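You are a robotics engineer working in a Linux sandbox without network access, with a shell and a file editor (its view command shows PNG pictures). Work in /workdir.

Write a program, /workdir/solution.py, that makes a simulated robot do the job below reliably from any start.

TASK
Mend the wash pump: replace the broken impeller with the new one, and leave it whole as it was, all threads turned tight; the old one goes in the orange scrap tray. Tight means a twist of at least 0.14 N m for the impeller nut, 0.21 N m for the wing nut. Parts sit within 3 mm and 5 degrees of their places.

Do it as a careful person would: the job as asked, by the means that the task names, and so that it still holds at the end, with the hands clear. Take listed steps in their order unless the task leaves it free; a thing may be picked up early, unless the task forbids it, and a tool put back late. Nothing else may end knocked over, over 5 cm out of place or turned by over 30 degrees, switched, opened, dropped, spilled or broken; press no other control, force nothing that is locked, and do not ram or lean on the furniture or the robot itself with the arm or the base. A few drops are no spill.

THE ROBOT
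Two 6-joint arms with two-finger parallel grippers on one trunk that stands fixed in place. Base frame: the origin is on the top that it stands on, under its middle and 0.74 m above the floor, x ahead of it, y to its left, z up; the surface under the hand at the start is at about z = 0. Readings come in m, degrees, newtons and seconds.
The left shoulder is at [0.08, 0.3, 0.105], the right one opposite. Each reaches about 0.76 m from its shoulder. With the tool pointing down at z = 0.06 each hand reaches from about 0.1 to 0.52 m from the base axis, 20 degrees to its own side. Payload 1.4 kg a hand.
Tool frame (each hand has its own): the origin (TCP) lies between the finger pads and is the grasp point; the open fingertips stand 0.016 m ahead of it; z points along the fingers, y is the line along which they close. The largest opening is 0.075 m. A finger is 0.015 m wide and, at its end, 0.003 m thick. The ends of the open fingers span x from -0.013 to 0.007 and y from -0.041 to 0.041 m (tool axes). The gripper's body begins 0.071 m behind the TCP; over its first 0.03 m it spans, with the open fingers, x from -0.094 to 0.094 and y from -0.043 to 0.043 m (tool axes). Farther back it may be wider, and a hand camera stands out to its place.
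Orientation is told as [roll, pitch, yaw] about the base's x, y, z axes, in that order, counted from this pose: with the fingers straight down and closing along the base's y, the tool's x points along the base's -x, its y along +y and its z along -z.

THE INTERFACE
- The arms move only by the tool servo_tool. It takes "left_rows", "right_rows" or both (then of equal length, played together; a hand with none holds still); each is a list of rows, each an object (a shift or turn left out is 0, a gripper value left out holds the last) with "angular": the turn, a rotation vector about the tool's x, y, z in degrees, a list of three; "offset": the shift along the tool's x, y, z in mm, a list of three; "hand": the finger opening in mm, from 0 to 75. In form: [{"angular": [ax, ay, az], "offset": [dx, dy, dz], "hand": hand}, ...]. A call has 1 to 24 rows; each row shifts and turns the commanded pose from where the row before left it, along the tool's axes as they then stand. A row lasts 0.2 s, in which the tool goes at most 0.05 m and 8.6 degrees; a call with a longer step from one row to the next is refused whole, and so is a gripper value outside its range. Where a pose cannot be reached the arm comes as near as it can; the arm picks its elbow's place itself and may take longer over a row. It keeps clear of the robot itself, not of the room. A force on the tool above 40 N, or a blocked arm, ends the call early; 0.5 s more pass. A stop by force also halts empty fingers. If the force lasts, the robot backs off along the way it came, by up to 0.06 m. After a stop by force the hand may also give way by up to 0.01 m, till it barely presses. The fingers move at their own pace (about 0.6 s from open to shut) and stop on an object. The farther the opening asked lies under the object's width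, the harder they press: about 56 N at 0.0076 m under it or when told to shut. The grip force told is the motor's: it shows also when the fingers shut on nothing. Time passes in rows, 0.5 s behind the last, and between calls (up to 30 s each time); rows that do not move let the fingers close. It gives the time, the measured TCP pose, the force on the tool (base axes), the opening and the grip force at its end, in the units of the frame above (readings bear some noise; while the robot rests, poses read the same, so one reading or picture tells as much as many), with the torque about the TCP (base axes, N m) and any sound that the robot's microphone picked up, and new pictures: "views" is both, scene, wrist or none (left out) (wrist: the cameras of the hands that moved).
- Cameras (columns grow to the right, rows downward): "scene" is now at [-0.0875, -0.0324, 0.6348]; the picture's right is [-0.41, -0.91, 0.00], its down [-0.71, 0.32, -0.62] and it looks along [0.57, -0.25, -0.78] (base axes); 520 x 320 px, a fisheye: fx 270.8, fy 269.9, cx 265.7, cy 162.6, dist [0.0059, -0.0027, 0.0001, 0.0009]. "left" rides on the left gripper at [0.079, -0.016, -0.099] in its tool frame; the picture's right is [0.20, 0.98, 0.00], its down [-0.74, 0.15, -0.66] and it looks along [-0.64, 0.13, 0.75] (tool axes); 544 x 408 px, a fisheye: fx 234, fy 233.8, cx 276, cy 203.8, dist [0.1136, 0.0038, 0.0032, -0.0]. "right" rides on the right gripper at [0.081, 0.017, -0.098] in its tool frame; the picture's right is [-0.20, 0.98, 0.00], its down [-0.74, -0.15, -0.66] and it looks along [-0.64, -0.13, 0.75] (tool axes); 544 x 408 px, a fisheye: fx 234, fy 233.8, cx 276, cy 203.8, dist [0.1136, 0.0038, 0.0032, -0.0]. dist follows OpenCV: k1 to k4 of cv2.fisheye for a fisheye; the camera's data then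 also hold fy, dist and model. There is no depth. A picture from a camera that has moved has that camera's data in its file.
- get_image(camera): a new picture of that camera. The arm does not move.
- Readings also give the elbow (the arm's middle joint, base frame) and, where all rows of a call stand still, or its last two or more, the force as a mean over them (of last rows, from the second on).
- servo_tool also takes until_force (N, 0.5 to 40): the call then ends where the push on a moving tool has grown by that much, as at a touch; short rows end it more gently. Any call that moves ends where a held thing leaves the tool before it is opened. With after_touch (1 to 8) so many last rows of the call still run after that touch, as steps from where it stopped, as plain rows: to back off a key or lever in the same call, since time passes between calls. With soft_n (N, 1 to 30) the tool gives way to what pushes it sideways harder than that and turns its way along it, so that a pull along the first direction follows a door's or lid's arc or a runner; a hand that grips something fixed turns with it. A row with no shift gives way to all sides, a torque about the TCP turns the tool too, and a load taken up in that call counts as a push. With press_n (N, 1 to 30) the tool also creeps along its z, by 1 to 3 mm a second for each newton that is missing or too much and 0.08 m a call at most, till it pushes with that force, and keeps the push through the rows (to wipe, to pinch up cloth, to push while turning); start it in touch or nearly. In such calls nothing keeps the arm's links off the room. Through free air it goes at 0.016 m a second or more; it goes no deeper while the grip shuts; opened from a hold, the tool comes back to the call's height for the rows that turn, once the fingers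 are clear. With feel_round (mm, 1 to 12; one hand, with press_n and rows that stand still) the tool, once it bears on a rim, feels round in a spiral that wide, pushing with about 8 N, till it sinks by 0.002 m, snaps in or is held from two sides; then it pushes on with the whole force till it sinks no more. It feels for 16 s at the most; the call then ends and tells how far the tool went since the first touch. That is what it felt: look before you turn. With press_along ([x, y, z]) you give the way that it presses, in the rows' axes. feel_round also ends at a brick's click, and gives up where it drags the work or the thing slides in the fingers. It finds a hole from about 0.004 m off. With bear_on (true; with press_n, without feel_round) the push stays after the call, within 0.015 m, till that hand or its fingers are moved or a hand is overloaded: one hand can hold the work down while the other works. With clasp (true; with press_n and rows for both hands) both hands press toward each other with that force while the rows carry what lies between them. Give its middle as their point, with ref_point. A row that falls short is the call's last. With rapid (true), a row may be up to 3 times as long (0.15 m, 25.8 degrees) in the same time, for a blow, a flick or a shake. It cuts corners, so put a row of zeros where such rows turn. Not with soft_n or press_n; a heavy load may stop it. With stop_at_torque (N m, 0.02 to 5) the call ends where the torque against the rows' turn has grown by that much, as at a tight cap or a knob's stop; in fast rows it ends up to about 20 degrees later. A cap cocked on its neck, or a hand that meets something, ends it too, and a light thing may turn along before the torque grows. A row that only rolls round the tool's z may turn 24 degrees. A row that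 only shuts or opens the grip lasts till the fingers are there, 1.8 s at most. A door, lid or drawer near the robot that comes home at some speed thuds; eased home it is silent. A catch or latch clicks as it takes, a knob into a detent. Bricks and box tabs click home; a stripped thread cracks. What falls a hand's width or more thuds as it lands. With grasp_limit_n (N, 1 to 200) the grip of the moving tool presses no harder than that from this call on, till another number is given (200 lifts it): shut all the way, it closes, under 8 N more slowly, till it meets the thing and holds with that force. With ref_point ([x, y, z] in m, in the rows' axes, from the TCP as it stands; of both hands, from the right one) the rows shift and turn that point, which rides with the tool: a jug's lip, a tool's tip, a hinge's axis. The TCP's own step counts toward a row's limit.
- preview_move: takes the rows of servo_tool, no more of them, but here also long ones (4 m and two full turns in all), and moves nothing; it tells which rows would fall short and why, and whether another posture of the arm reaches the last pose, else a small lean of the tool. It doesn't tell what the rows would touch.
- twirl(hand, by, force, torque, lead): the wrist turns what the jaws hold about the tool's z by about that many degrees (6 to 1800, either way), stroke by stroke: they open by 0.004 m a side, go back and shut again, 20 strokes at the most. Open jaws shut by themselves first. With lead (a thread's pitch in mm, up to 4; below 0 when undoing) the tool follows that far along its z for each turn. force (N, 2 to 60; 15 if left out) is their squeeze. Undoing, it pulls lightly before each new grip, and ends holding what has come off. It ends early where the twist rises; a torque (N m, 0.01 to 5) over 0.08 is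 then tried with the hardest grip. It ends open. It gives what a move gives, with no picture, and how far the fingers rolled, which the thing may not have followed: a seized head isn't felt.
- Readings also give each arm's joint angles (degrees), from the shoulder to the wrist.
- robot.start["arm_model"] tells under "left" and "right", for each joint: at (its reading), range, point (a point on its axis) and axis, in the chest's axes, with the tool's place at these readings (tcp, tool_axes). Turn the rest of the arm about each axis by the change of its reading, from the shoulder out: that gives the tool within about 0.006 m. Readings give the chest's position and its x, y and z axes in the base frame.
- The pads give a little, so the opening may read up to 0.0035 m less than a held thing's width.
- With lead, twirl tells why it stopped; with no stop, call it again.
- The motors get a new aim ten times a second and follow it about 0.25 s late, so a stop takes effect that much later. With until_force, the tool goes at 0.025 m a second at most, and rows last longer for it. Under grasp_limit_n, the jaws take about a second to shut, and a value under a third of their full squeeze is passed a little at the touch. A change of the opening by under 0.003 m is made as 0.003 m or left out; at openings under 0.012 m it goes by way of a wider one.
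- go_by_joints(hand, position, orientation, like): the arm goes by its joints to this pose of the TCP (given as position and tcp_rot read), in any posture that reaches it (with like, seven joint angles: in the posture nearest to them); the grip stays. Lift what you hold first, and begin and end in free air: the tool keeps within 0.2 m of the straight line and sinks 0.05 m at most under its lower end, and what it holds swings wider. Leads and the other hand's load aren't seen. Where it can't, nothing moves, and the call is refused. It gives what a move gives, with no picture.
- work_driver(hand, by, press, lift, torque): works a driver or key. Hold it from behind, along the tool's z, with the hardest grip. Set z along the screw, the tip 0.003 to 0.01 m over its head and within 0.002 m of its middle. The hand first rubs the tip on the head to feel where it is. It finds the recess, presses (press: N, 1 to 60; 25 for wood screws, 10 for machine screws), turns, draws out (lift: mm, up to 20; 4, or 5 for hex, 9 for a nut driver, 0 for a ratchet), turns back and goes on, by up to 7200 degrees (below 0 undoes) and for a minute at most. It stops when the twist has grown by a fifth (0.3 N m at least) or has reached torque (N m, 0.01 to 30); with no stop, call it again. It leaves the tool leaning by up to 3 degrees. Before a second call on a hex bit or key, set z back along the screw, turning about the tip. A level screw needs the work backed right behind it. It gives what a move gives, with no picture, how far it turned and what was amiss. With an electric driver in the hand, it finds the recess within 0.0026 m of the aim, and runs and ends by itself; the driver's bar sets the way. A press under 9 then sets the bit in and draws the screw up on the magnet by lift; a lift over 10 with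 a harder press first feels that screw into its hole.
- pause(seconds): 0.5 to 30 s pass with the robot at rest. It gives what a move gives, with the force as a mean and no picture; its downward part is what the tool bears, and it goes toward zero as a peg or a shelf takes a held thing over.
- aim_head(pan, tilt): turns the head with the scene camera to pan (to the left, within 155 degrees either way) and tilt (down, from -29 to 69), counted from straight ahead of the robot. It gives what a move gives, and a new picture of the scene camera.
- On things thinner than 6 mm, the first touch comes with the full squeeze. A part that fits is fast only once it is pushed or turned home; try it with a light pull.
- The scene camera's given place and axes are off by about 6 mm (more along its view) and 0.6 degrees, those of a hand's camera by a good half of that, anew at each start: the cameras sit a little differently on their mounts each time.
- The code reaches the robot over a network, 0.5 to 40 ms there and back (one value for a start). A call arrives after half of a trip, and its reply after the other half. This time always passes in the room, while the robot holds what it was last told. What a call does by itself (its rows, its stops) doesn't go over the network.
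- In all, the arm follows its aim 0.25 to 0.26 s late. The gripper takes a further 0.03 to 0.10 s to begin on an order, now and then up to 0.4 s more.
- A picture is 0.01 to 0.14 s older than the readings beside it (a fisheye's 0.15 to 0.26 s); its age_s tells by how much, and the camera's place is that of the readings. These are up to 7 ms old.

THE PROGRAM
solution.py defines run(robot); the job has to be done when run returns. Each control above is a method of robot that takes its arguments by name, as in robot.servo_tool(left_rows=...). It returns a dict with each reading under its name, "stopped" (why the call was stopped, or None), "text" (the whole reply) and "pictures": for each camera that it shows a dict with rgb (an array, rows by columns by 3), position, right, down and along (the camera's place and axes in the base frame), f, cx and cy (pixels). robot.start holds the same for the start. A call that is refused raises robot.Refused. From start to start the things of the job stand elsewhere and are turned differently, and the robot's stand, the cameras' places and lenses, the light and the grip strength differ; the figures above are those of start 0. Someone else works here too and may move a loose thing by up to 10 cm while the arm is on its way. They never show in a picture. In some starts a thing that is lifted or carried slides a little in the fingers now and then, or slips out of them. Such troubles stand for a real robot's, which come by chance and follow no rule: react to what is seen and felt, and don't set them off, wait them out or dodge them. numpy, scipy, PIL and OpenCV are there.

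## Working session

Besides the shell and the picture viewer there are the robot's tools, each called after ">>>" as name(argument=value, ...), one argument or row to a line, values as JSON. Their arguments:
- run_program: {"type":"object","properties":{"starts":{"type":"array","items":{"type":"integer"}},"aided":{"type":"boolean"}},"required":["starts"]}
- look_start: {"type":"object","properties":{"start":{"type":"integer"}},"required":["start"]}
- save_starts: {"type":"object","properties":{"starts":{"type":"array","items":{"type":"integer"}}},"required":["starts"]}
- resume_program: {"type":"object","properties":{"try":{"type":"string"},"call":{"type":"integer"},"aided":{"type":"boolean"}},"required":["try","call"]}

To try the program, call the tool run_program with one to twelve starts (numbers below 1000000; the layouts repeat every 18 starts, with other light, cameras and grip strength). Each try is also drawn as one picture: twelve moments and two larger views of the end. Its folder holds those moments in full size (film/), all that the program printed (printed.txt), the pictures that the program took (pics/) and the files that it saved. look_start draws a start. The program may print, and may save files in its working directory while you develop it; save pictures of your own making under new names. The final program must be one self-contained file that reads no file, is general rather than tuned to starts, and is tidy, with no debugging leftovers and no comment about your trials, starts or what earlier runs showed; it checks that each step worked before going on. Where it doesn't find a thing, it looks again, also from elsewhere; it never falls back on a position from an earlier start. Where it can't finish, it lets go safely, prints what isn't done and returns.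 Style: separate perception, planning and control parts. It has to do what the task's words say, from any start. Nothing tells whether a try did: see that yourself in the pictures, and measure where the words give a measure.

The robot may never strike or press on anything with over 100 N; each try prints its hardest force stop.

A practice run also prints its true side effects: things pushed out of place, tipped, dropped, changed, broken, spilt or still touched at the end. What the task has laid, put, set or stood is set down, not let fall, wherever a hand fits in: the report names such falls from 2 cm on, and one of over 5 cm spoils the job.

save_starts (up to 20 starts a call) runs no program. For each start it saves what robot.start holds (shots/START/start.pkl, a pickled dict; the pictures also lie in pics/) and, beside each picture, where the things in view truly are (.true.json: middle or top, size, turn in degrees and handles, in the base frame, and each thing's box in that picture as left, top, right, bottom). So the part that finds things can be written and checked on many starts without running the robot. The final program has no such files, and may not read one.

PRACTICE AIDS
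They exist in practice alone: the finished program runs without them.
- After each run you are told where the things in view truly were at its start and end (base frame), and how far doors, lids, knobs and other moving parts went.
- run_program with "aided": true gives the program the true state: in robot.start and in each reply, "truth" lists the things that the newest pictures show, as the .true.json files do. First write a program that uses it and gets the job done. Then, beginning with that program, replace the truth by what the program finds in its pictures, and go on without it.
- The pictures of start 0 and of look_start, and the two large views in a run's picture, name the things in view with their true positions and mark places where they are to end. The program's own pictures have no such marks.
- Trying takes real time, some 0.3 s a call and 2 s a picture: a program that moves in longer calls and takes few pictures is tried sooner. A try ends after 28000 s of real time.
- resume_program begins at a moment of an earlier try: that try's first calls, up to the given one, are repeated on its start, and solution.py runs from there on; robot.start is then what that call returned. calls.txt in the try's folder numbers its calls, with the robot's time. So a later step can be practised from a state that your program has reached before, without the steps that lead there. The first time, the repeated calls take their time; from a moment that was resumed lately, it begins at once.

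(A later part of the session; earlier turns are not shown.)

```bash
cd /workdir; ls; wc -l src/*; cat mk.sh; cat src/a_geometry.py src/b_shapes.py src/c_parts.py
```

```text
__pycache__
dev
kin.py
mk.sh
montage.py
pics
runs
shots
solution.py
src
start0
v
  122 src/a_geometry.py
  137 src/b_shapes.py
  135 src/c_parts.py
  185 src/d_vision.py
  216 src/e_belief.py
  215 src/f_world.py
  195 src/g_planning.py
  192 src/h_hand.py
  104 src/i_lookout.py
  132 src/j_nuts.py
  196 src/k_mechanic.py
   87 src/l_job.py
 1916 total
#!/bin/bash
# dev build: sources + given dev files
cd /workdir; cat src/*.py "$@" > solution.py; python3 -m py_compile solution.py && wc -l solution.py
from dataclasses import dataclass
from functools import cached_property, lru_cache, partial
from itertools import islice

import cv2
import numpy as np
from scipy.spatial import ConvexHull
from scipy.spatial.transform import Rotation

# ======================================================================================
# Geometry. Lengths are mm, angles degrees, poses 4 x 4 matrices.
# ======================================================================================

UP = np.array([0.0, 0.0, 1.0])
TOOL_DOWN = np.diag([-1.0, 1.0, -1.0])


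def turn(vector):
    return cv2.Rodrigues(np.radians(np.asarray(vector, float)))[0]


def turn_vector(matrix):
    return Rotation.from_matrix(matrix).as_rotvec(degrees=True)


def squared(matrix):
    """The rotation nearest to a matrix of rounded axes."""
    left, _, right = np.linalg.svd(matrix)
    return left @ right


def pose(position=(0, 0, 0), axes=np.eye(3)):
    result = np.eye(4)
    result[:3, :3], result[:3, 3] = axes, position
    return result


def upright(x, y, z, yaw=0.0):
    return pose((x, y, z), turn((0, 0, yaw)))


def inverse(T):
    return pose(-T[:3, :3].T @ T[:3, 3], T[:3, :3].T)


def carry(T, points):
    return np.asarray(points, float) @ T[:3, :3].T + T[:3, 3]


def nudge(step):
    """The pose that shifts by step[:3] and turns by step[3:]."""
    return pose(step[:3], turn(step[3:6]))


def step_of(T):
    return np.r_[T[:3, 3], turn_vector(T[:3, :3])]


def shifted(T, shift):
    return pose(shift) @ T


def raised(T, height):
    return shifted(T, height * UP)


def turned(T, vector, about):
    """T turned by a rotation vector about a point, both in the outer frame."""
    axes = turn(vector)
    return pose(about - axes @ about, axes) @ T


def between(A, B, share):
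    """The pose so far along the straight way from A to B."""
    swing = turn_vector(A[:3, :3].T @ B[:3, :3])
    return pose(A[:3, 3] + share * (B[:3, 3] - A[:3, 3]), A[:3, :3] @ turn(share * swing))


def gap(A, B):
    """The distance and the angle between two poses."""
    step = step_of(inverse(A) @ B)
    return np.linalg.norm(step[:3]), np.linalg.norm(step[3:])


def adjoint(T):
    """Maps a small step in the inner frame of T to the same step in its outer frame."""
    result = np.zeros((6, 6))
    result[:3, :3] = result[3:, 3:] = T[:3, :3]
    result[:3, 3:] = np.radians(np.cross(T[:3, 3], T[:3, :3].T).T)
    return result


def spread(sigmas, frame=np.eye(4)):
    """The covariance, in the outer frame, of independent errors in the axes of `frame`."""
    scaled = adjoint(frame) * np.asarray(sigmas, float)
    return scaled @ scaled.T


def heading(vector):
    return np.degrees(np.arctan2(vector[1], vector[0]))


def direction(angle):
    return np.array([np.cos(np.radians(angle)), np.sin(np.radians(angle)), 0.0])


def yaw_of(T):
    return heading(T[:3, 0])


def tilt_of(T):
    return np.degrees(np.arccos(np.clip(T[2, 2], -1, 1)))


def wrap(angle, period=360.0):
    return (angle + period / 2) % period - period / 2


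def flat_distance(a, b):
    return np.hypot(a[0] - b[0], a[1] - b[1])


# ======================================================================================
# Perception: shapes. A shape has edges to be looked for and solids that hide edges.
# ======================================================================================

class Tube:
    """A round solid along the z of `frame`, with or without a bore."""

    def __init__(self, frame, radius, low, high, bore=0.0):
        self.frame, self.radius, self.low, self.high, self.bore = frame, radius, low, high, bore

    def moved(self, T):
        return Tube(T @ self.frame, self.radius, self.low, self.high, self.bore)

    def hides(self, points, eye):
        back = inverse(self.frame)
        start = carry(back, points)
        ray = carry(back, eye) - start
        length = np.linalg.norm(ray, axis=1)
        ray /= length[:, None]
        rise = np.where(np.abs(ray[:, 2]) < 1e-9, 1e-9, ray[:, 2])
        ends = (self.low - start[:, 2]) / rise, (self.high - start[:, 2]) / rise
        near, far = np.maximum(np.minimum(*ends), 0), np.minimum(np.maximum(*ends), length)
        a = (ray[:, :2] ** 2).sum(1) + 1e-12
        b = (start[:, :2] * ray[:, :2]).sum(1)
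        c = (start[:, :2] ** 2).sum(1)

        def inside(radius):
            root = np.sqrt(np.maximum(b * b - a * (c - radius ** 2), 0))
            return np.maximum(np.minimum((root - b) / a, far) - np.maximum((-root - b) / a, near), 0)

        return inside(self.radius - 0.15) - (inside(self.bore + 0.15) if self.bore else 0) > 0.3

    def distance(self, points):
        local = carry(inverse(self.frame), points)
        radial = np.hypot(local[:, 0], local[:, 1])
        out = np.maximum(radial - self.radius, self.bore - radial if self.bore else -np.inf)
        over = np.maximum(local[:, 2] - self.high, self.low - local[:, 2])
        return np.hypot(np.maximum(out, 0), np.maximum(over, 0)) + np.minimum(np.maximum(out, over), 0)


class Block:
    """A convex solid, given by its faces as rows of outward normal and offset."""

    def __init__(self, faces):
        self.faces = faces

    @classmethod
    def around(cls, corners, margin=0.0):
        return cls(np.unique(ConvexHull(corners).equations.round(6), axis=0) - [0, 0, 0, margin])

    def moved(self, T):
        return Block(self.faces @ inverse(T))

    def hides(self, points, eye):
        start = points @ self.faces[:, :3].T + self.faces[:, 3] + 0.15
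        rate = (eye - points) @ self.faces[:, :3].T
        rate = np.where(np.abs(rate) < 1e-9, 1e-9, rate)
        cross = -start / rate
        near = np.where(rate < 0, cross, 0).max(1)
        far = np.where(rate > 0, cross, 1).min(1)
        return (far - near) * np.linalg.norm(eye - points, axis=1) > 0.3

    def distance(self, points):
        return (points @ self.faces[:, :3].T + self.faces[:, 3]).max(1)


def box_corners(xs, ys, zs):
    return np.array([(x, y, z) for x in xs for y in ys for z in zs], float)


class Shape:
    """Each edge point is a row: place, tangent, sign and bulge.

    The sign is +1 where the edge's left side (a ring's inside) is the brighter, 0 where either may be.
    An edge with a bulge is a flank of a round bar of that radius, so it shifts with the point of view.
    """

    def __init__(self):
        self.edges, self.solids = np.zeros((0, 8)), []

    def curve(self, points, tangents, sign=0, bulge=0.0):
        rows = np.c_[points, np.broadcast_to(tangents, points.shape), np.full(len(points), sign)]
        for side in ((-1, 1) if bulge else (0,)):
            self.edges = np.vstack([self.edges, np.c_[rows, np.full(len(points), side * bulge)]])
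        return self

    def ring(self, radius, z, count, sign=0, bulge=0.0, frame=np.eye(4)):
        angles = np.linspace(0, 2 * np.pi, count, endpoint=False)
        cos, sin, flat = np.cos(angles), np.sin(angles), np.zeros(count)
        points = carry(frame, np.c_[radius * cos, radius * sin, flat + z])
        return self.curve(points, np.c_[-sin, cos, flat] @ frame[:3, :3].T, sign, bulge)

    def line(self, a, b, count, sign=0, bulge=0.0):
        a, b = np.asarray(a, float), np.asarray(b, float)
        points = a + (b - a) * ((np.arange(count) + 0.5) / count)[:, None]
        return self.curve(points, (b - a) / np.linalg.norm(b - a), sign, bulge)

    def outline(self, corners, count, sign=0):
        for a, b in zip(corners, np.roll(corners, -1, axis=0)):
            self.line(a, b, count, sign)
        return self

    def tube(self, radius, low, high, count=0, bore=0.0, frame=np.eye(4)):
        """A round solid; with a count, its two flanks are edges too."""
        self.solids.append(Tube(frame, radius, low, high, bore))
        return self.line(*carry(frame, [low * UP, high * UP]), count, bulge=radius) if count else self

    def block(self, corners, margin=0.0):
        self.solids.append(Block.around(corners, margin))
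        return self

    def add(self, other, T=np.eye(4), edges=True):
        self.solids += [solid.moved(T) for solid in other.solids]
        if edges:
            rows = np.c_[carry(T, other.edges[:, :3]), other.edges[:, 3:6] @ T[:3, :3].T, other.edges[:, 6:]]
            self.edges = np.vstack([self.edges, rows])
        return self

    def edges_from(self, eye):
        points, tangents, bulge = self.edges[:, :3], self.edges[:, 3:6], self.edges[:, 7:]
        aside = np.cross(tangents, eye - points)
        distance = np.linalg.norm(aside, axis=1, keepdims=True) + 1e-9
        aside /= distance
        facing = np.minimum(np.abs(bulge) / distance, 1)
        flanks = np.abs(bulge) * facing * np.cross(aside, tangents) + bulge * np.sqrt(1 - facing ** 2) * aside
        return np.c_[points + flanks, self.edges[:, 3:7]]

    def hides(self, points, eye):
        hidden = np.zeros(len(points), bool)
        for solid in self.solids:
            hidden |= solid.hides(points, eye)
        return hidden

    def distance(self, points):
        return np.min([solid.distance(points) for solid in self.solids] + [np.full(len(points), 1e3)], axis=0)


# ======================================================================================
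# Perception: the parts, each in a frame under the middle of its foot
# ======================================================================================

BOARD = 8.0           # the parts board's top, above the robot's base
TRAY_FLOOR = 4.0      # above the tray's foot
PLATE = 66.0          # this and the heights below are above the motor's foot
IMPELLER_SEAT = 70.0
CAP_SEAT = 83.0
SHAFT_TOP = 94.0
WING_SEAT = 102.0
STUD_TOP = 113.0
THREAD = 6.0          # a nut leaves its thread this far above its seat; the pitch is 1 mm
STUDS = [60.0 * direction(angle) for angle in (0, 125, -125)]


def motor_shape():
    shape = Shape().ring(72, 64.8, 90).ring(72, 59.6, 60).tube(71.6, 59.9, 64.5).ring(40.55, 69.3, 48, bulge=1.4)
    shape.block(box_corners((-60, 60), (-60, 60), (0, 3))).block(box_corners((-40, 40), (-55, 55), (0, 55)))
    for stud in map(pose, STUDS):
        shape.tube(2.64, 68, 101, 8, frame=stud).tube(3.1, 102, 108, 2, frame=stud)
        shape.tube(2.1, 108.5, STUD_TOP, 2, frame=stud).ring(1.95, 113.4, 8, frame=stud)
    return shape.tube(3.1, PLATE, SHAFT_TOP)


def housing_shape():
    shape = Shape().ring(47.08, 36.3, 72).tube(47, 0, 36, 5)
    shape.ring(18.76, 60, 48, -1).ring(22.55, 60.25, 40).tube(22.2, 36, 55, 3, bore=18.8).tube(22, 55, 60, bore=18.8)
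    spout = pose((0, 0, 18.4), turn((0, -90, 0)))
    shape.tube(13, 47, 74, 8, frame=spout).tube(13.5, 74, 81.4, frame=spout).ring(12.45, 81.7, 20, frame=spout)
    for stud in map(pose, STUDS):
        shape.tube(8.65, 0, 36, 5, frame=stud).ring(8.6, 36.3, 16, 1, frame=stud)
    return shape


def guide_ring_shape():
    shape = Shape().ring(38.07, 21.4, 72).tube(37.8, 0, 21.2, 3, bore=13.6)
    return shape.ring(17.47, 34.25, 40).tube(17.3, 21.2, 34, 2, bore=13.6).ring(13.34, 34, 32, -1)


def impeller_shape():
    shape = Shape().ring(27.15, 2.8, 60, 1).tube(27, 0, 2.6)
    return shape.ring(8.1, 13, 24, 1).tube(7.9, 0, 12.8).ring(3.94, 12.9, 16, -1)


def cap_shape():
    return Shape().ring(10.75, 14.75, 36, 1).tube(11.05, 0, 13.5, 5)


def wing_nut_shape():
    wing = Shape().outline(np.array([(11.8, -1.85, 20), (16, -1.85, 19.5), (16, 1.85, 19.5), (11.8, 1.85, 20)]), 2)
    wing.line((7.4, -1.85, 13.2), (11.8, -1.85, 20), 4).line((7.4, 1.85, 13.2), (11.8, 1.85, 20), 4)
    wing.block([(x, y, z) for x, z in ((7, 4), (7, 12.5), (12, 19.7), (15.7, 19.3), (15.7, 14)) for y in (-1.6, 1.6)])
    hub = Shape().ring(7.5, 13.05, 20).ring(3.3, 12.9, 10, -1).tube(7.4, 0, 12.8)
    return hub.add(wing).add(wing, upright(0, 0, 0, 180))


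def tray_shape():
    shape = Shape().block(box_corners((-53, 53), (-53, 53), (0, TRAY_FLOOR - 0.5)))
    wall = Shape().line((55, -44, 21), (55, 44, 21), 16).line((54.4, -44, 1), (54.4, 44, 1), 16)
    wall.line((52.3, -44, 21), (52.3, 44, 21), 6).block(box_corners((52.5, 54.2), (-52, 52), (1.5, 20.5)))
    for yaw in (0, 90, 180, 270):
        shape.add(wall, upright(0, 0, 0, yaw))
    return shape


@dataclass(frozen=True, eq=False)
class Kind:
    """What a part looks like and how it is held."""

    name: str
    shape: Shape
    radius: float            # of the room it needs on the board
    height: float
    period: float            # the turn after which it looks the same; 0 if it is round
    face: tuple              # radius and height of a ring on its top, where its colour is judged
    warmth: tuple            # the range of log(red / blue) there
    tips: float = 0.0        # how far above its foot the fingertips hold it
    width: float = 0.0       # the opening that is read when it is held
    gape: float = 0.0        # the opening with which the fingers come
    entry: float = 0.0       # how far above its seat it begins to be guided
    tight: float = 0.0       # the torque to which it is turned; 0 if it has no thread


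MOTOR = Kind('motor', motor_shape(), 86, STUD_TOP, 360, (52, PLATE), (-0.6, 0.8))
TRAY = Kind('scrap tray', tray_shape(), 78, 22, 90, (42, TRAY_FLOOR), (0.42, 9))
HOUSING = Kind('housing', housing_shape(), 82, 60, 360, (35, 36), (-0.5, 0.7), 40, 43.9, 70, STUD_TOP - PLATE)
GUIDE_RING = Kind('guide ring', guide_ring_shape(), 38, 34, 0, (28, 22), (-9, -0.05), 25.5, 33.5, 58, 16)
OLD_IMPELLER = Kind('old impeller', impeller_shape(), 27, 13, 0, (19, 4), (0.2, 9), 0.6, 52.9, 70, 24)
NEW_IMPELLER = Kind('new impeller', impeller_shape(), 27, 13, 0, (19, 4), (-0.5, 0.45), 0.6, 52.9, 70, 24)
CAP = Kind('impeller nut', cap_shape(), 11, 15, 0, (6, 15), (0.2, 9), 3, 21, 44, 11, 0.25)
WING_NUT = Kind('wing nut', wing_nut_shape(), 16, 20, 180, (5.5, 13), (-0.7, 0.9), 3.5, 13.4, 42, 11, 0.35)


def finger_edges(opening, eye):
    """The edges of the two fingers that a hand camera at `eye` sees against the background."""
    shape = Shape()
    for side in (-1, 1):
        def at(z, width, x=None):
            return (5.39 + 0.0071 * (16 - z) if x is None else x), side * (opening / 2 + width), z

        if side * eye[1] > 0:
            outer = at(14, 3.02), at(-12.95, 7.32), at(-50, 22.03)
        else:
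            outer = at(14, 2.69), at(-12.18, 7.62), at(-44, 21.21)
        shape.line(*outer[:2], 10).line(*outer[1:], 16).line(at(16, 0.8, 4.47), at(16, 1.2, 4.47), 2)
        if side * eye[1] < opening / 2 - 3:
            shape.line(at(4, 0.92, -20.5), at(-31, 0.92, -40.8), 20)
        elif side * eye[1] > opening / 2 + 3:
            shape.line(at(9, 0.92), at(-35, 0.92), 20)
    return shape


def gripper_pieces(opening, camera_side):
    """The corners of convex pieces that together hold the gripper, in the tool's frame."""
    knuckle = [(6, 0, -12), (6, 7.6, -12), (-31, 0, -12), (-31, 7.6, -12)]
    tip = [(x, width, 16) for x in (5.5, -13) for width in (0, 3)]
    root = [(7, 0, -66), (7, 25, -66), (7, 24, -50), (-75, 0, -60), (-75, 24, -60)]
    fingers = [np.array([(x, side * (opening / 2 + width), z) for x, width, z in knuckle + end], float)
               for side in (-1, 1) for end in (tip, root)]
    body = box_corners((-94, 8), (-52, 52), (-58, -150))
    rail = box_corners((-70, 8), (-68 * camera_side, 86 * camera_side), (-75, -150))
    camera = box_corners((8, 98), (-8 * camera_side, 48 * camera_side), (-82, -135))
    return fingers + [body, rail, camera]


@lru_cache(maxsize=None)
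def gripper_screen(opening):
    """What the gripper hides from its own camera."""
    shape = Shape()
    for piece in gripper_pieces(opening, 1)[:5]:
        shape.block(piece, 2.0)
    return shape
```

```bash
cd /workdir; cat src/d_vision.py src/e_belief.py
```

```text
# ======================================================================================
# Perception: pictures, and fitting shapes to them
# ======================================================================================

def camera_pose(picture):
    axes = squared(np.array([picture[key] for key in ('right', 'down', 'along')], float).T)
    return pose(np.array(picture['position']) * 1000, axes)


class View:
    """A fisheye picture, the frame of its camera, and the solids of the robot that stand before it."""

    def __init__(self, picture, camera, screen):
        self.camera, self.screen = camera, screen
        self.focal = np.array([picture['f'], picture.get('fy', picture['f'])])
        self.centre = np.array([picture['cx'], picture['cy']])
        self.warp = np.r_[np.array(picture.get('dist', np.zeros(4)))[::-1], 1.0]
        self.rgb = np.asarray(picture['rgb'])[..., :3]
        self.smooth = cv2.GaussianBlur(self.rgb.astype(np.float32), (0, 0), 0.7)
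        self.size = np.array(self.rgb.shape[1::-1])

    def project(self, points):
        """Pixels of points in the camera's frame."""
        radial = np.hypot(points[..., 0], points[..., 1]) + 1e-12
        angle = np.arctan2(radial, points[..., 2])
        scale = angle * np.polyval(self.warp, angle ** 2) / radial
        return points[..., :2] * scale[..., None] * self.focal + self.centre

    def shows(self, points, screen, margin=5):
        """Which points in the camera's frame are in the picture and not behind the screen."""
        pixels = self.project(points)
        inside = ((pixels > margin) & (pixels < self.size - 1 - margin)).all(-1)
        inside &= np.linalg.norm(pixels - self.centre, axis=-1) < 0.515 * self.size[0]
        inside[inside] = ~screen.hides(points[inside], np.zeros(3))
        return inside

    def colours(self, pixels):
        pixels = np.asarray(pixels, np.float32)
        grid = pixels.reshape(len(pixels), -1, 2)
        values = cv2.remap(self.smooth, grid[..., 0], grid[..., 1], cv2.INTER_LINEAR,
                           borderMode=cv2.BORDER_REPLICATE)
        return values.reshape(pixels.shape[:-1] + (3,))

    def tints(self, points):
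        """How warm and how green the picture is at points in the camera's frame."""
        red, green, blue = np.log(self.colours(self.project(points)) + 4).T
        return red - blue, green - np.maximum(red, blue)

    @cached_property
    def strength(self):
        """For each of eight normal directions, a map of how clear an edge is near each pixel."""
        level = cv2.GaussianBlur(self.smooth.mean(2), (0, 0), 2)[..., None] + 30
        across = cv2.Sobel(self.smooth, cv2.CV_32F, 1, 0, scale=0.125) / level
        down = cv2.Sobel(self.smooth, cv2.CV_32F, 0, 1, scale=0.125) / level
        xx, xy, yy = (np.einsum('ijk,ijk->ij', a, b) for a, b in ((across, across), (across, down), (down, down)))
        total = xx + yy + 1e-9
        maps = []
        for angle in np.arange(8) * np.pi / 8:
            cos, sin = float(np.cos(angle)), float(np.sin(angle))
            share = (xx * cos * cos + 2 * xy * cos * sin + yy * sin * sin) / total
            clear = cv2.GaussianBlur(share * share * share * total / (total + 0.06 ** 2), (0, 0), 1.2)
            maps.append(np.pad(clear, Fitter.WIDEST))
        return np.array(maps)


@dataclass
class Fit:
    """A shape's pose in the camera's frame, with the share of its visible edges that were found."""

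    T: np.ndarray
    support: float
    count: int
    information: np.ndarray


class Fitter:
    """Lays a shape's edges on a picture's. Poses are in the camera's frame."""

    NOISE = 0.6
    FAINTEST = 0.03
    WIDEST = 90

    def __init__(self, view, shape, screen, guess, covariance):
        self.view, self.shape, self.screen = view, shape, screen
        self.guess, self.covariance, self.prior = guess, covariance, np.linalg.inv(covariance)

    def visible(self, T):
        eye = inverse(T)[:3, 3]
        edges = self.shape.edges_from(eye)
        edges = edges[self.view.shows(carry(T, edges[:, :3]), self.screen)]
        return edges[~self.shape.hides(edges[:, :3], eye)]

    def lay(self, edges, T):
        """The edges' pixels and normals."""
        pixels = self.view.project(carry(T, edges[:, :3]))
        along = self.view.project(carry(T, edges[:, :3] + 0.2 * edges[:, 3:6])) - pixels
        along /= np.linalg.norm(along, axis=1)[:, None] + 1e-12
        return pixels, np.c_[along[:, 1], -along[:, 0]]

    def cells(self, edges, T):
        """Where the edges lie in the view's maps of strength."""
        pixels, normals = self.lay(edges, T)
        columns, rows = np.round(pixels).astype(int).T + self.WIDEST
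        return np.round(np.arctan2(normals[:, 1], normals[:, 0]) * 8 / np.pi).astype(int) % 8, rows, columns

    def rates(self, edges, T):
        """How each edge's pixel moves with each of the six parts of a step."""
        pixels = self.view.project(carry(T, edges[:, :3]))
        moved = np.array([carry(T @ nudge(step), edges[:, :3]) for step in 0.01 * np.eye(6)])
        return (self.view.project(moved) - pixels).transpose(1, 2, 0) / 0.01

    def search(self, pixels, normals, signs, reach):
        """How far along each normal the clearest edge lies, and how clear it is."""
        steps = np.arange(-reach - 1.5, reach + 1.51, 0.5)
        along = normals[:, ::-1] * [-1, 1]
        line = pixels[:, None] + steps[None, :, None] * normals[:, None]
        profile = sum(self.view.colours(line + side * along[:, None]) for side in (-1.2, 0, 1.2)) / 3
        slope = profile[:, 4:] - profile[:, :-4]
        slope = slope / (2 * profile.mean((1, 2))[:, None, None] + 60)
        size = np.linalg.norm(slope, axis=2)
        size = np.where(slope.sum(2) * signs[:, None] < 0, 0, size)
        steps = steps[3:-3]
        before, here, after = size[:, :-2], size[:, 1:-1], size[:, 2:]
        peaks = np.where((here >= before) & (here >= after), here, 0)
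        best = np.argmax(np.sqrt(peaks) * np.exp(-0.5 * (steps / reach) ** 2), axis=1)
        a, b, c, peak = (values[np.arange(len(pixels)), best] for values in (before, here, after, peaks))
        offset = steps[best] + 0.25 * np.clip((a - c) / (a - 2 * b + c - 1e-9), -1, 1)
        return offset, np.where(peak > self.FAINTEST, peak / (peak + 0.04), 0)

    def refine(self, T, reaches=(3, 2, 1.5, 1.5)):
        support, edges, information = 0.0, [], np.zeros((6, 6))
        for number, reach in enumerate(reaches):
            if number % 2 == 0:
                edges = self.visible(T)
            if len(edges) < 8:
                return Fit(T, 0.0, 0, information)
            pixels, normals = self.lay(edges, T)
            offset, clear = self.search(pixels, normals, edges[:, 6], reach)
            slope = np.einsum('nij,ni->nj', self.rates(edges, T), normals)
            astray = step_of(inverse(self.guess) @ T)
            step = np.zeros(6)
            for width in (reach, reach / 2, reach / 3.5, reach / 3.5):
                weight = clear / (1 + ((offset - slope @ step) / width) ** 2) ** 2 / self.NOISE ** 2
                information = slope.T @ (slope * weight[:, None])
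                step = np.linalg.solve(information + self.prior, slope.T @ (weight * offset) - self.prior @ astray)
            T = T @ nudge(step)
            support = np.mean(np.minimum(clear / 0.7, 1) * np.exp(-0.5 * ((offset - slope @ step) / 0.6) ** 2))
        return Fit(T, support, len(edges), information)

    def starts(self, number):
        """Scores and poses that put the shape where the picture has edges like its own."""
        edges = self.visible(self.guess)
        if len(edges) < 8:
            return []
        mean_rate = self.rates(edges, self.guess).mean(0)
        wander = mean_rate @ self.covariance @ mean_rate.T + np.eye(2)
        reach = np.minimum(3 * np.sqrt(np.diag(wander)) + 2, self.WIDEST).astype(int)
        score = np.zeros(2 * reach[::-1] + 1, np.float32)
        for index, v, u in zip(*self.cells(edges, self.guess)):
            score += self.view.strength[index, v - reach[1]:v + reach[1] + 1, u - reach[0]:u + reach[0] + 1]
        rows, columns = np.nonzero(score >= cv2.dilate(score, np.ones((5, 5))))
        gain = self.covariance @ mean_rate.T @ np.linalg.inv(wander)
        return [(score[rows[i], columns[i]] / (len(edges) + 10), self.guess @ nudge(gain @ ([columns[i], rows[i]] - reach)))
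                for i in np.argsort(-score[rows, columns])[:number]]

    def turn_scores(self, T, period):
        """How well the edges meet the picture's as the shape turns about its axis in steps of five degrees."""
        scores = []
        for yaw in np.arange(0, period, 5):
            candidate = T @ upright(0, 0, 0, yaw)
            edges = self.visible(candidate)
            scores.append(self.view.strength[self.cells(edges, candidate)].sum() / (len(edges) + 10))
        return np.array(scores)

    def merit(self, fit):
        astray = step_of(inverse(self.guess) @ fit.T)
        return fit.support - 0.004 * astray @ self.prior @ astray

    def best(self, number=3):
        fits = [self.refine(T, (5, 4, 3, 2, 1.5, 1.5)) for _, T in self.starts(number)]
        fit, wander = max([self.refine(self.guess)] + fits, key=self.merit), np.sqrt(self.covariance[5, 5])
        turns = wander * np.array([-1.8, -0.9, 0.9, 1.8]) if wander > 1.5 else []
        return max([fit] + [self.refine(fit.T @ upright(0, 0, 0, yaw)) for yaw in turns], key=self.merit)


# ======================================================================================
# Perception: one Kalman filter over the arms' errors and the places of all things
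# ======================================================================================

class Belief:
    """The joint covariance of the small errors of all frames."""

    SHAPE_NOISE = spread((0.15, 0.15, 0.15, 0.08, 0.08, 0.12))

    def __init__(self):
        self.covariance = np.zeros((0, 0))
        self.members = []

    def enrol(self, member, size):
        start = len(self.covariance)
        self.covariance = np.pad(self.covariance, (0, size))
        self.members.append(member)
        return slice(start, start + size)

    def remap(self, slot, matrix):
        """The errors in the slot become the matrix times what they were."""
        self.covariance[slot, :] = matrix @ self.covariance[slot, :]
        self.covariance[:, slot] = self.covariance[:, slot] @ matrix.T

    def loosen(self, slot, covariance):
        self.covariance[slot, slot] += covariance

    def relation(self, frame, observer):
        """A frame's pose in the observer's frame, and how that changes with the errors."""
        T, rates = frame.locate()
        origin, origin_rates = observer.locate()
        return inverse(origin) @ T, adjoint(inverse(T)) @ (rates - origin_rates)

    def expect(self, frame, observer):
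        T, rates = self.relation(frame, observer)
        return T, rates @ self.covariance @ rates.T + self.SHAPE_NOISE

    def absorb(self, frame, observer, fit):
        """Takes in a fit that was made with `expect` as its prior."""
        T, rates = self.relation(frame, observer)
        link = self.covariance @ rates.T
        prior = rates @ link + self.SHAPE_NOISE
        gain = link @ np.linalg.inv(prior)
        target = fit.T
        change = np.zeros(len(link))
        for _ in range(2):
            step = gain @ (step_of(inverse(T) @ target) + rates @ change) - change
            change += step
            for member in self.members:
                member.correct(step[member.slot])
            T = self.relation(frame, observer)[0]
        shrink = np.linalg.solve(np.eye(6) + fit.information @ prior, fit.information)
        self.covariance -= link @ shrink @ link.T
        self.covariance = (self.covariance + self.covariance.T) / 2


class Frame:
    """A pose within a parent frame, or within the base frame if there is no parent."""

    def __init__(self, belief, parent=None, T=np.eye(4), sigmas=np.zeros(6)):
        self.belief, self.slot = belief, belief.enrol(self, 6)
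        self.put(parent, T, sigmas)

    def put(self, parent, T, sigmas):
        self.parent, self.T = parent, T
        self.belief.remap(self.slot, np.zeros((6, 6)))
        self.loosen(sigmas)

    def loosen(self, sigmas):
        self.belief.loosen(self.slot, spread(sigmas))

    def displace(self, step):
        """The frame moves by a known step in its own axes."""
        self.T = self.T @ step
        self.belief.remap(self.slot, adjoint(inverse(step)))

    def hand_over(self, parent, sigmas):
        """From now on the frame rides with another parent; it stays where it is."""
        T, rates = self.belief.relation(self, parent or Origin(self.belief))
        change = np.eye(rates.shape[1])
        change[self.slot] = rates
        self.belief.covariance = change @ self.belief.covariance @ change.T
        self.parent, self.T = parent, T
        self.loosen(sigmas)

    def correct(self, step):
        self.T = self.T @ nudge(step)

    def locate(self):
        origin, rates = (self.parent or Origin(self.belief)).locate()
        T = origin @ self.T
        rates[:, self.slot] += adjoint(T)
        return T, rates

    @property
    def place(self):
        return self.parent.place @ self.T if self.parent else self.T

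    @property
    def position(self):
        return self.place[:3, 3]


class Origin:
    def __init__(self, belief):
        self.size = len(belief.covariance)

    def locate(self):
        return np.eye(4), np.zeros((6, self.size))


class Chain:
    """An arm's kinematics, from the model that the robot gives."""

    def __init__(self, model, chest):
        self.joints = [i for i, axis in enumerate(model['axis']) if np.linalg.norm(axis) > 0.5]
        self.rest, self.limits, axes, points = (
            np.array(model[key], float)[self.joints] for key in ('at', 'range', 'axis', 'point'))
        self.axes = axes / np.linalg.norm(axes, axis=1)[:, None] @ chest[:3, :3].T
        self.points = carry(chest, points * 1000)
        self.tool = chest @ pose(np.array(model['tcp']) * 1000, squared(np.array(model['tool_axes']).T))

    def forward(self, angles):
        """The tool's pose, and its step in the base frame for one degree of each joint."""
        axes, origin, rates = np.eye(3), np.zeros(3), np.empty((6, 6))
        for number, (axis, point, angle) in enumerate(zip(self.axes, self.points, angles - self.rest)):
            rates[:3, number], rates[3:, number] = origin + axes @ point, axes @ axis
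            axes = axes @ turn(axis * angle)
            origin = rates[:3, number] - axes @ point
        rates[:3] = np.radians(np.cross(rates[:3].T, rates[3:].T).T)
        return pose(origin, axes) @ self.tool, rates

    def bearing(self, point):
        return heading(point - self.points[0])

    def seed(self, T):
        """Joint angles that face the pose, with the elbow up."""
        wrist = carry(T @ inverse(self.tool), self.points[-1])
        bearing = self.bearing(wrist) - self.bearing(self.points[-1])
        roll = wrap(heading((T @ inverse(self.tool))[:3, 0]) - bearing)
        return self.rest + np.array([bearing * self.axes[0, 2], 0, 0, 0, 0, roll * self.axes[-1, 2]])

    def solve(self, T, angles=None):
        angles = self.seed(T) if angles is None else np.array(angles)
        for _ in range(25):
            now, rates = self.forward(angles)
            miss = step_of(inverse(now) @ T)
            if np.abs(miss).max() < 0.005:
                return angles
            step = np.linalg.solve(adjoint(inverse(now)) @ rates + 1e-7 * np.eye(6), miss)
            angles = angles + step * min(1, 25 / np.abs(step).max())
        return None

    def slack(self, angles):
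        """How far the joints are from their nearest limit."""
        if angles is None:
            return -90.0
        return min((angles - self.limits[:, 0]).min(), (self.limits[:, 1] - angles).min())


class ToolFrame:
    """Where the tool truly is: each joint is off its reading by a fixed offset and by some play."""

    OFFSET = np.array([1.0, 1.2, 1.5, 2.5, 2.5, 2.5])
    PLAY = np.array([0.10, 0.10, 0.12, 0.20, 0.20, 0.20])
    PLAY_SPAN = 12.0

    def __init__(self, belief, chain, camera_side):
        self.belief, self.chain, self.camera_side, self.slot = belief, chain, camera_side, belief.enrol(self, 12)
        belief.loosen(self.slot, np.diag(np.r_[self.OFFSET, self.PLAY] ** 2))
        self.play = slice(self.slot.start + 6, self.slot.stop)
        self.errors = np.zeros(12)
        self.angles = chain.rest

    @property
    def bias(self):
        return self.errors[:6] + self.errors[6:]

    def read(self, T):
        """Takes the tool's pose as read; the play fades as the joints move."""
        angles = self.chain.solve(T, self.angles)
        if angles is None or self.chain.slack(angles) < -3:
            angles = self.chain.solve(T)
        moved = np.abs(angles - self.angles)
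        kept = np.exp(-np.hypot(moved, 0.3 * moved.max()) / self.PLAY_SPAN)
        self.belief.remap(self.play, np.diag(kept))
        self.belief.loosen(self.play, np.diag(self.PLAY ** 2 * (1 - kept ** 2)))
        self.errors[6:] *= kept
        self.angles = angles

    def strain(self):
        """A force on the tool has come or gone, and the arm bends by more than it reads."""
        self.belief.loosen(self.play, np.diag((2 * self.PLAY) ** 2))

    def correct(self, step):
        self.errors += step

    def locate(self):
        T, joint_rates = self.chain.forward(self.angles + self.bias)
        rates = np.zeros((6, len(self.belief.covariance)))
        rates[:, self.slot] = np.tile(joint_rates, 2)
        return T, rates

    @property
    def place(self):
        return self.chain.forward(self.angles + self.bias)[0]

    def angles_for(self, T, near=None):
        """The joint readings at which the tool is truly at T, or None."""
        angles = self.chain.solve(T, None if near is None else near + self.bias)
        return None if angles is None else angles - self.bias

    def slack(self, T):
        return self.chain.slack(self.angles_for(T))
```

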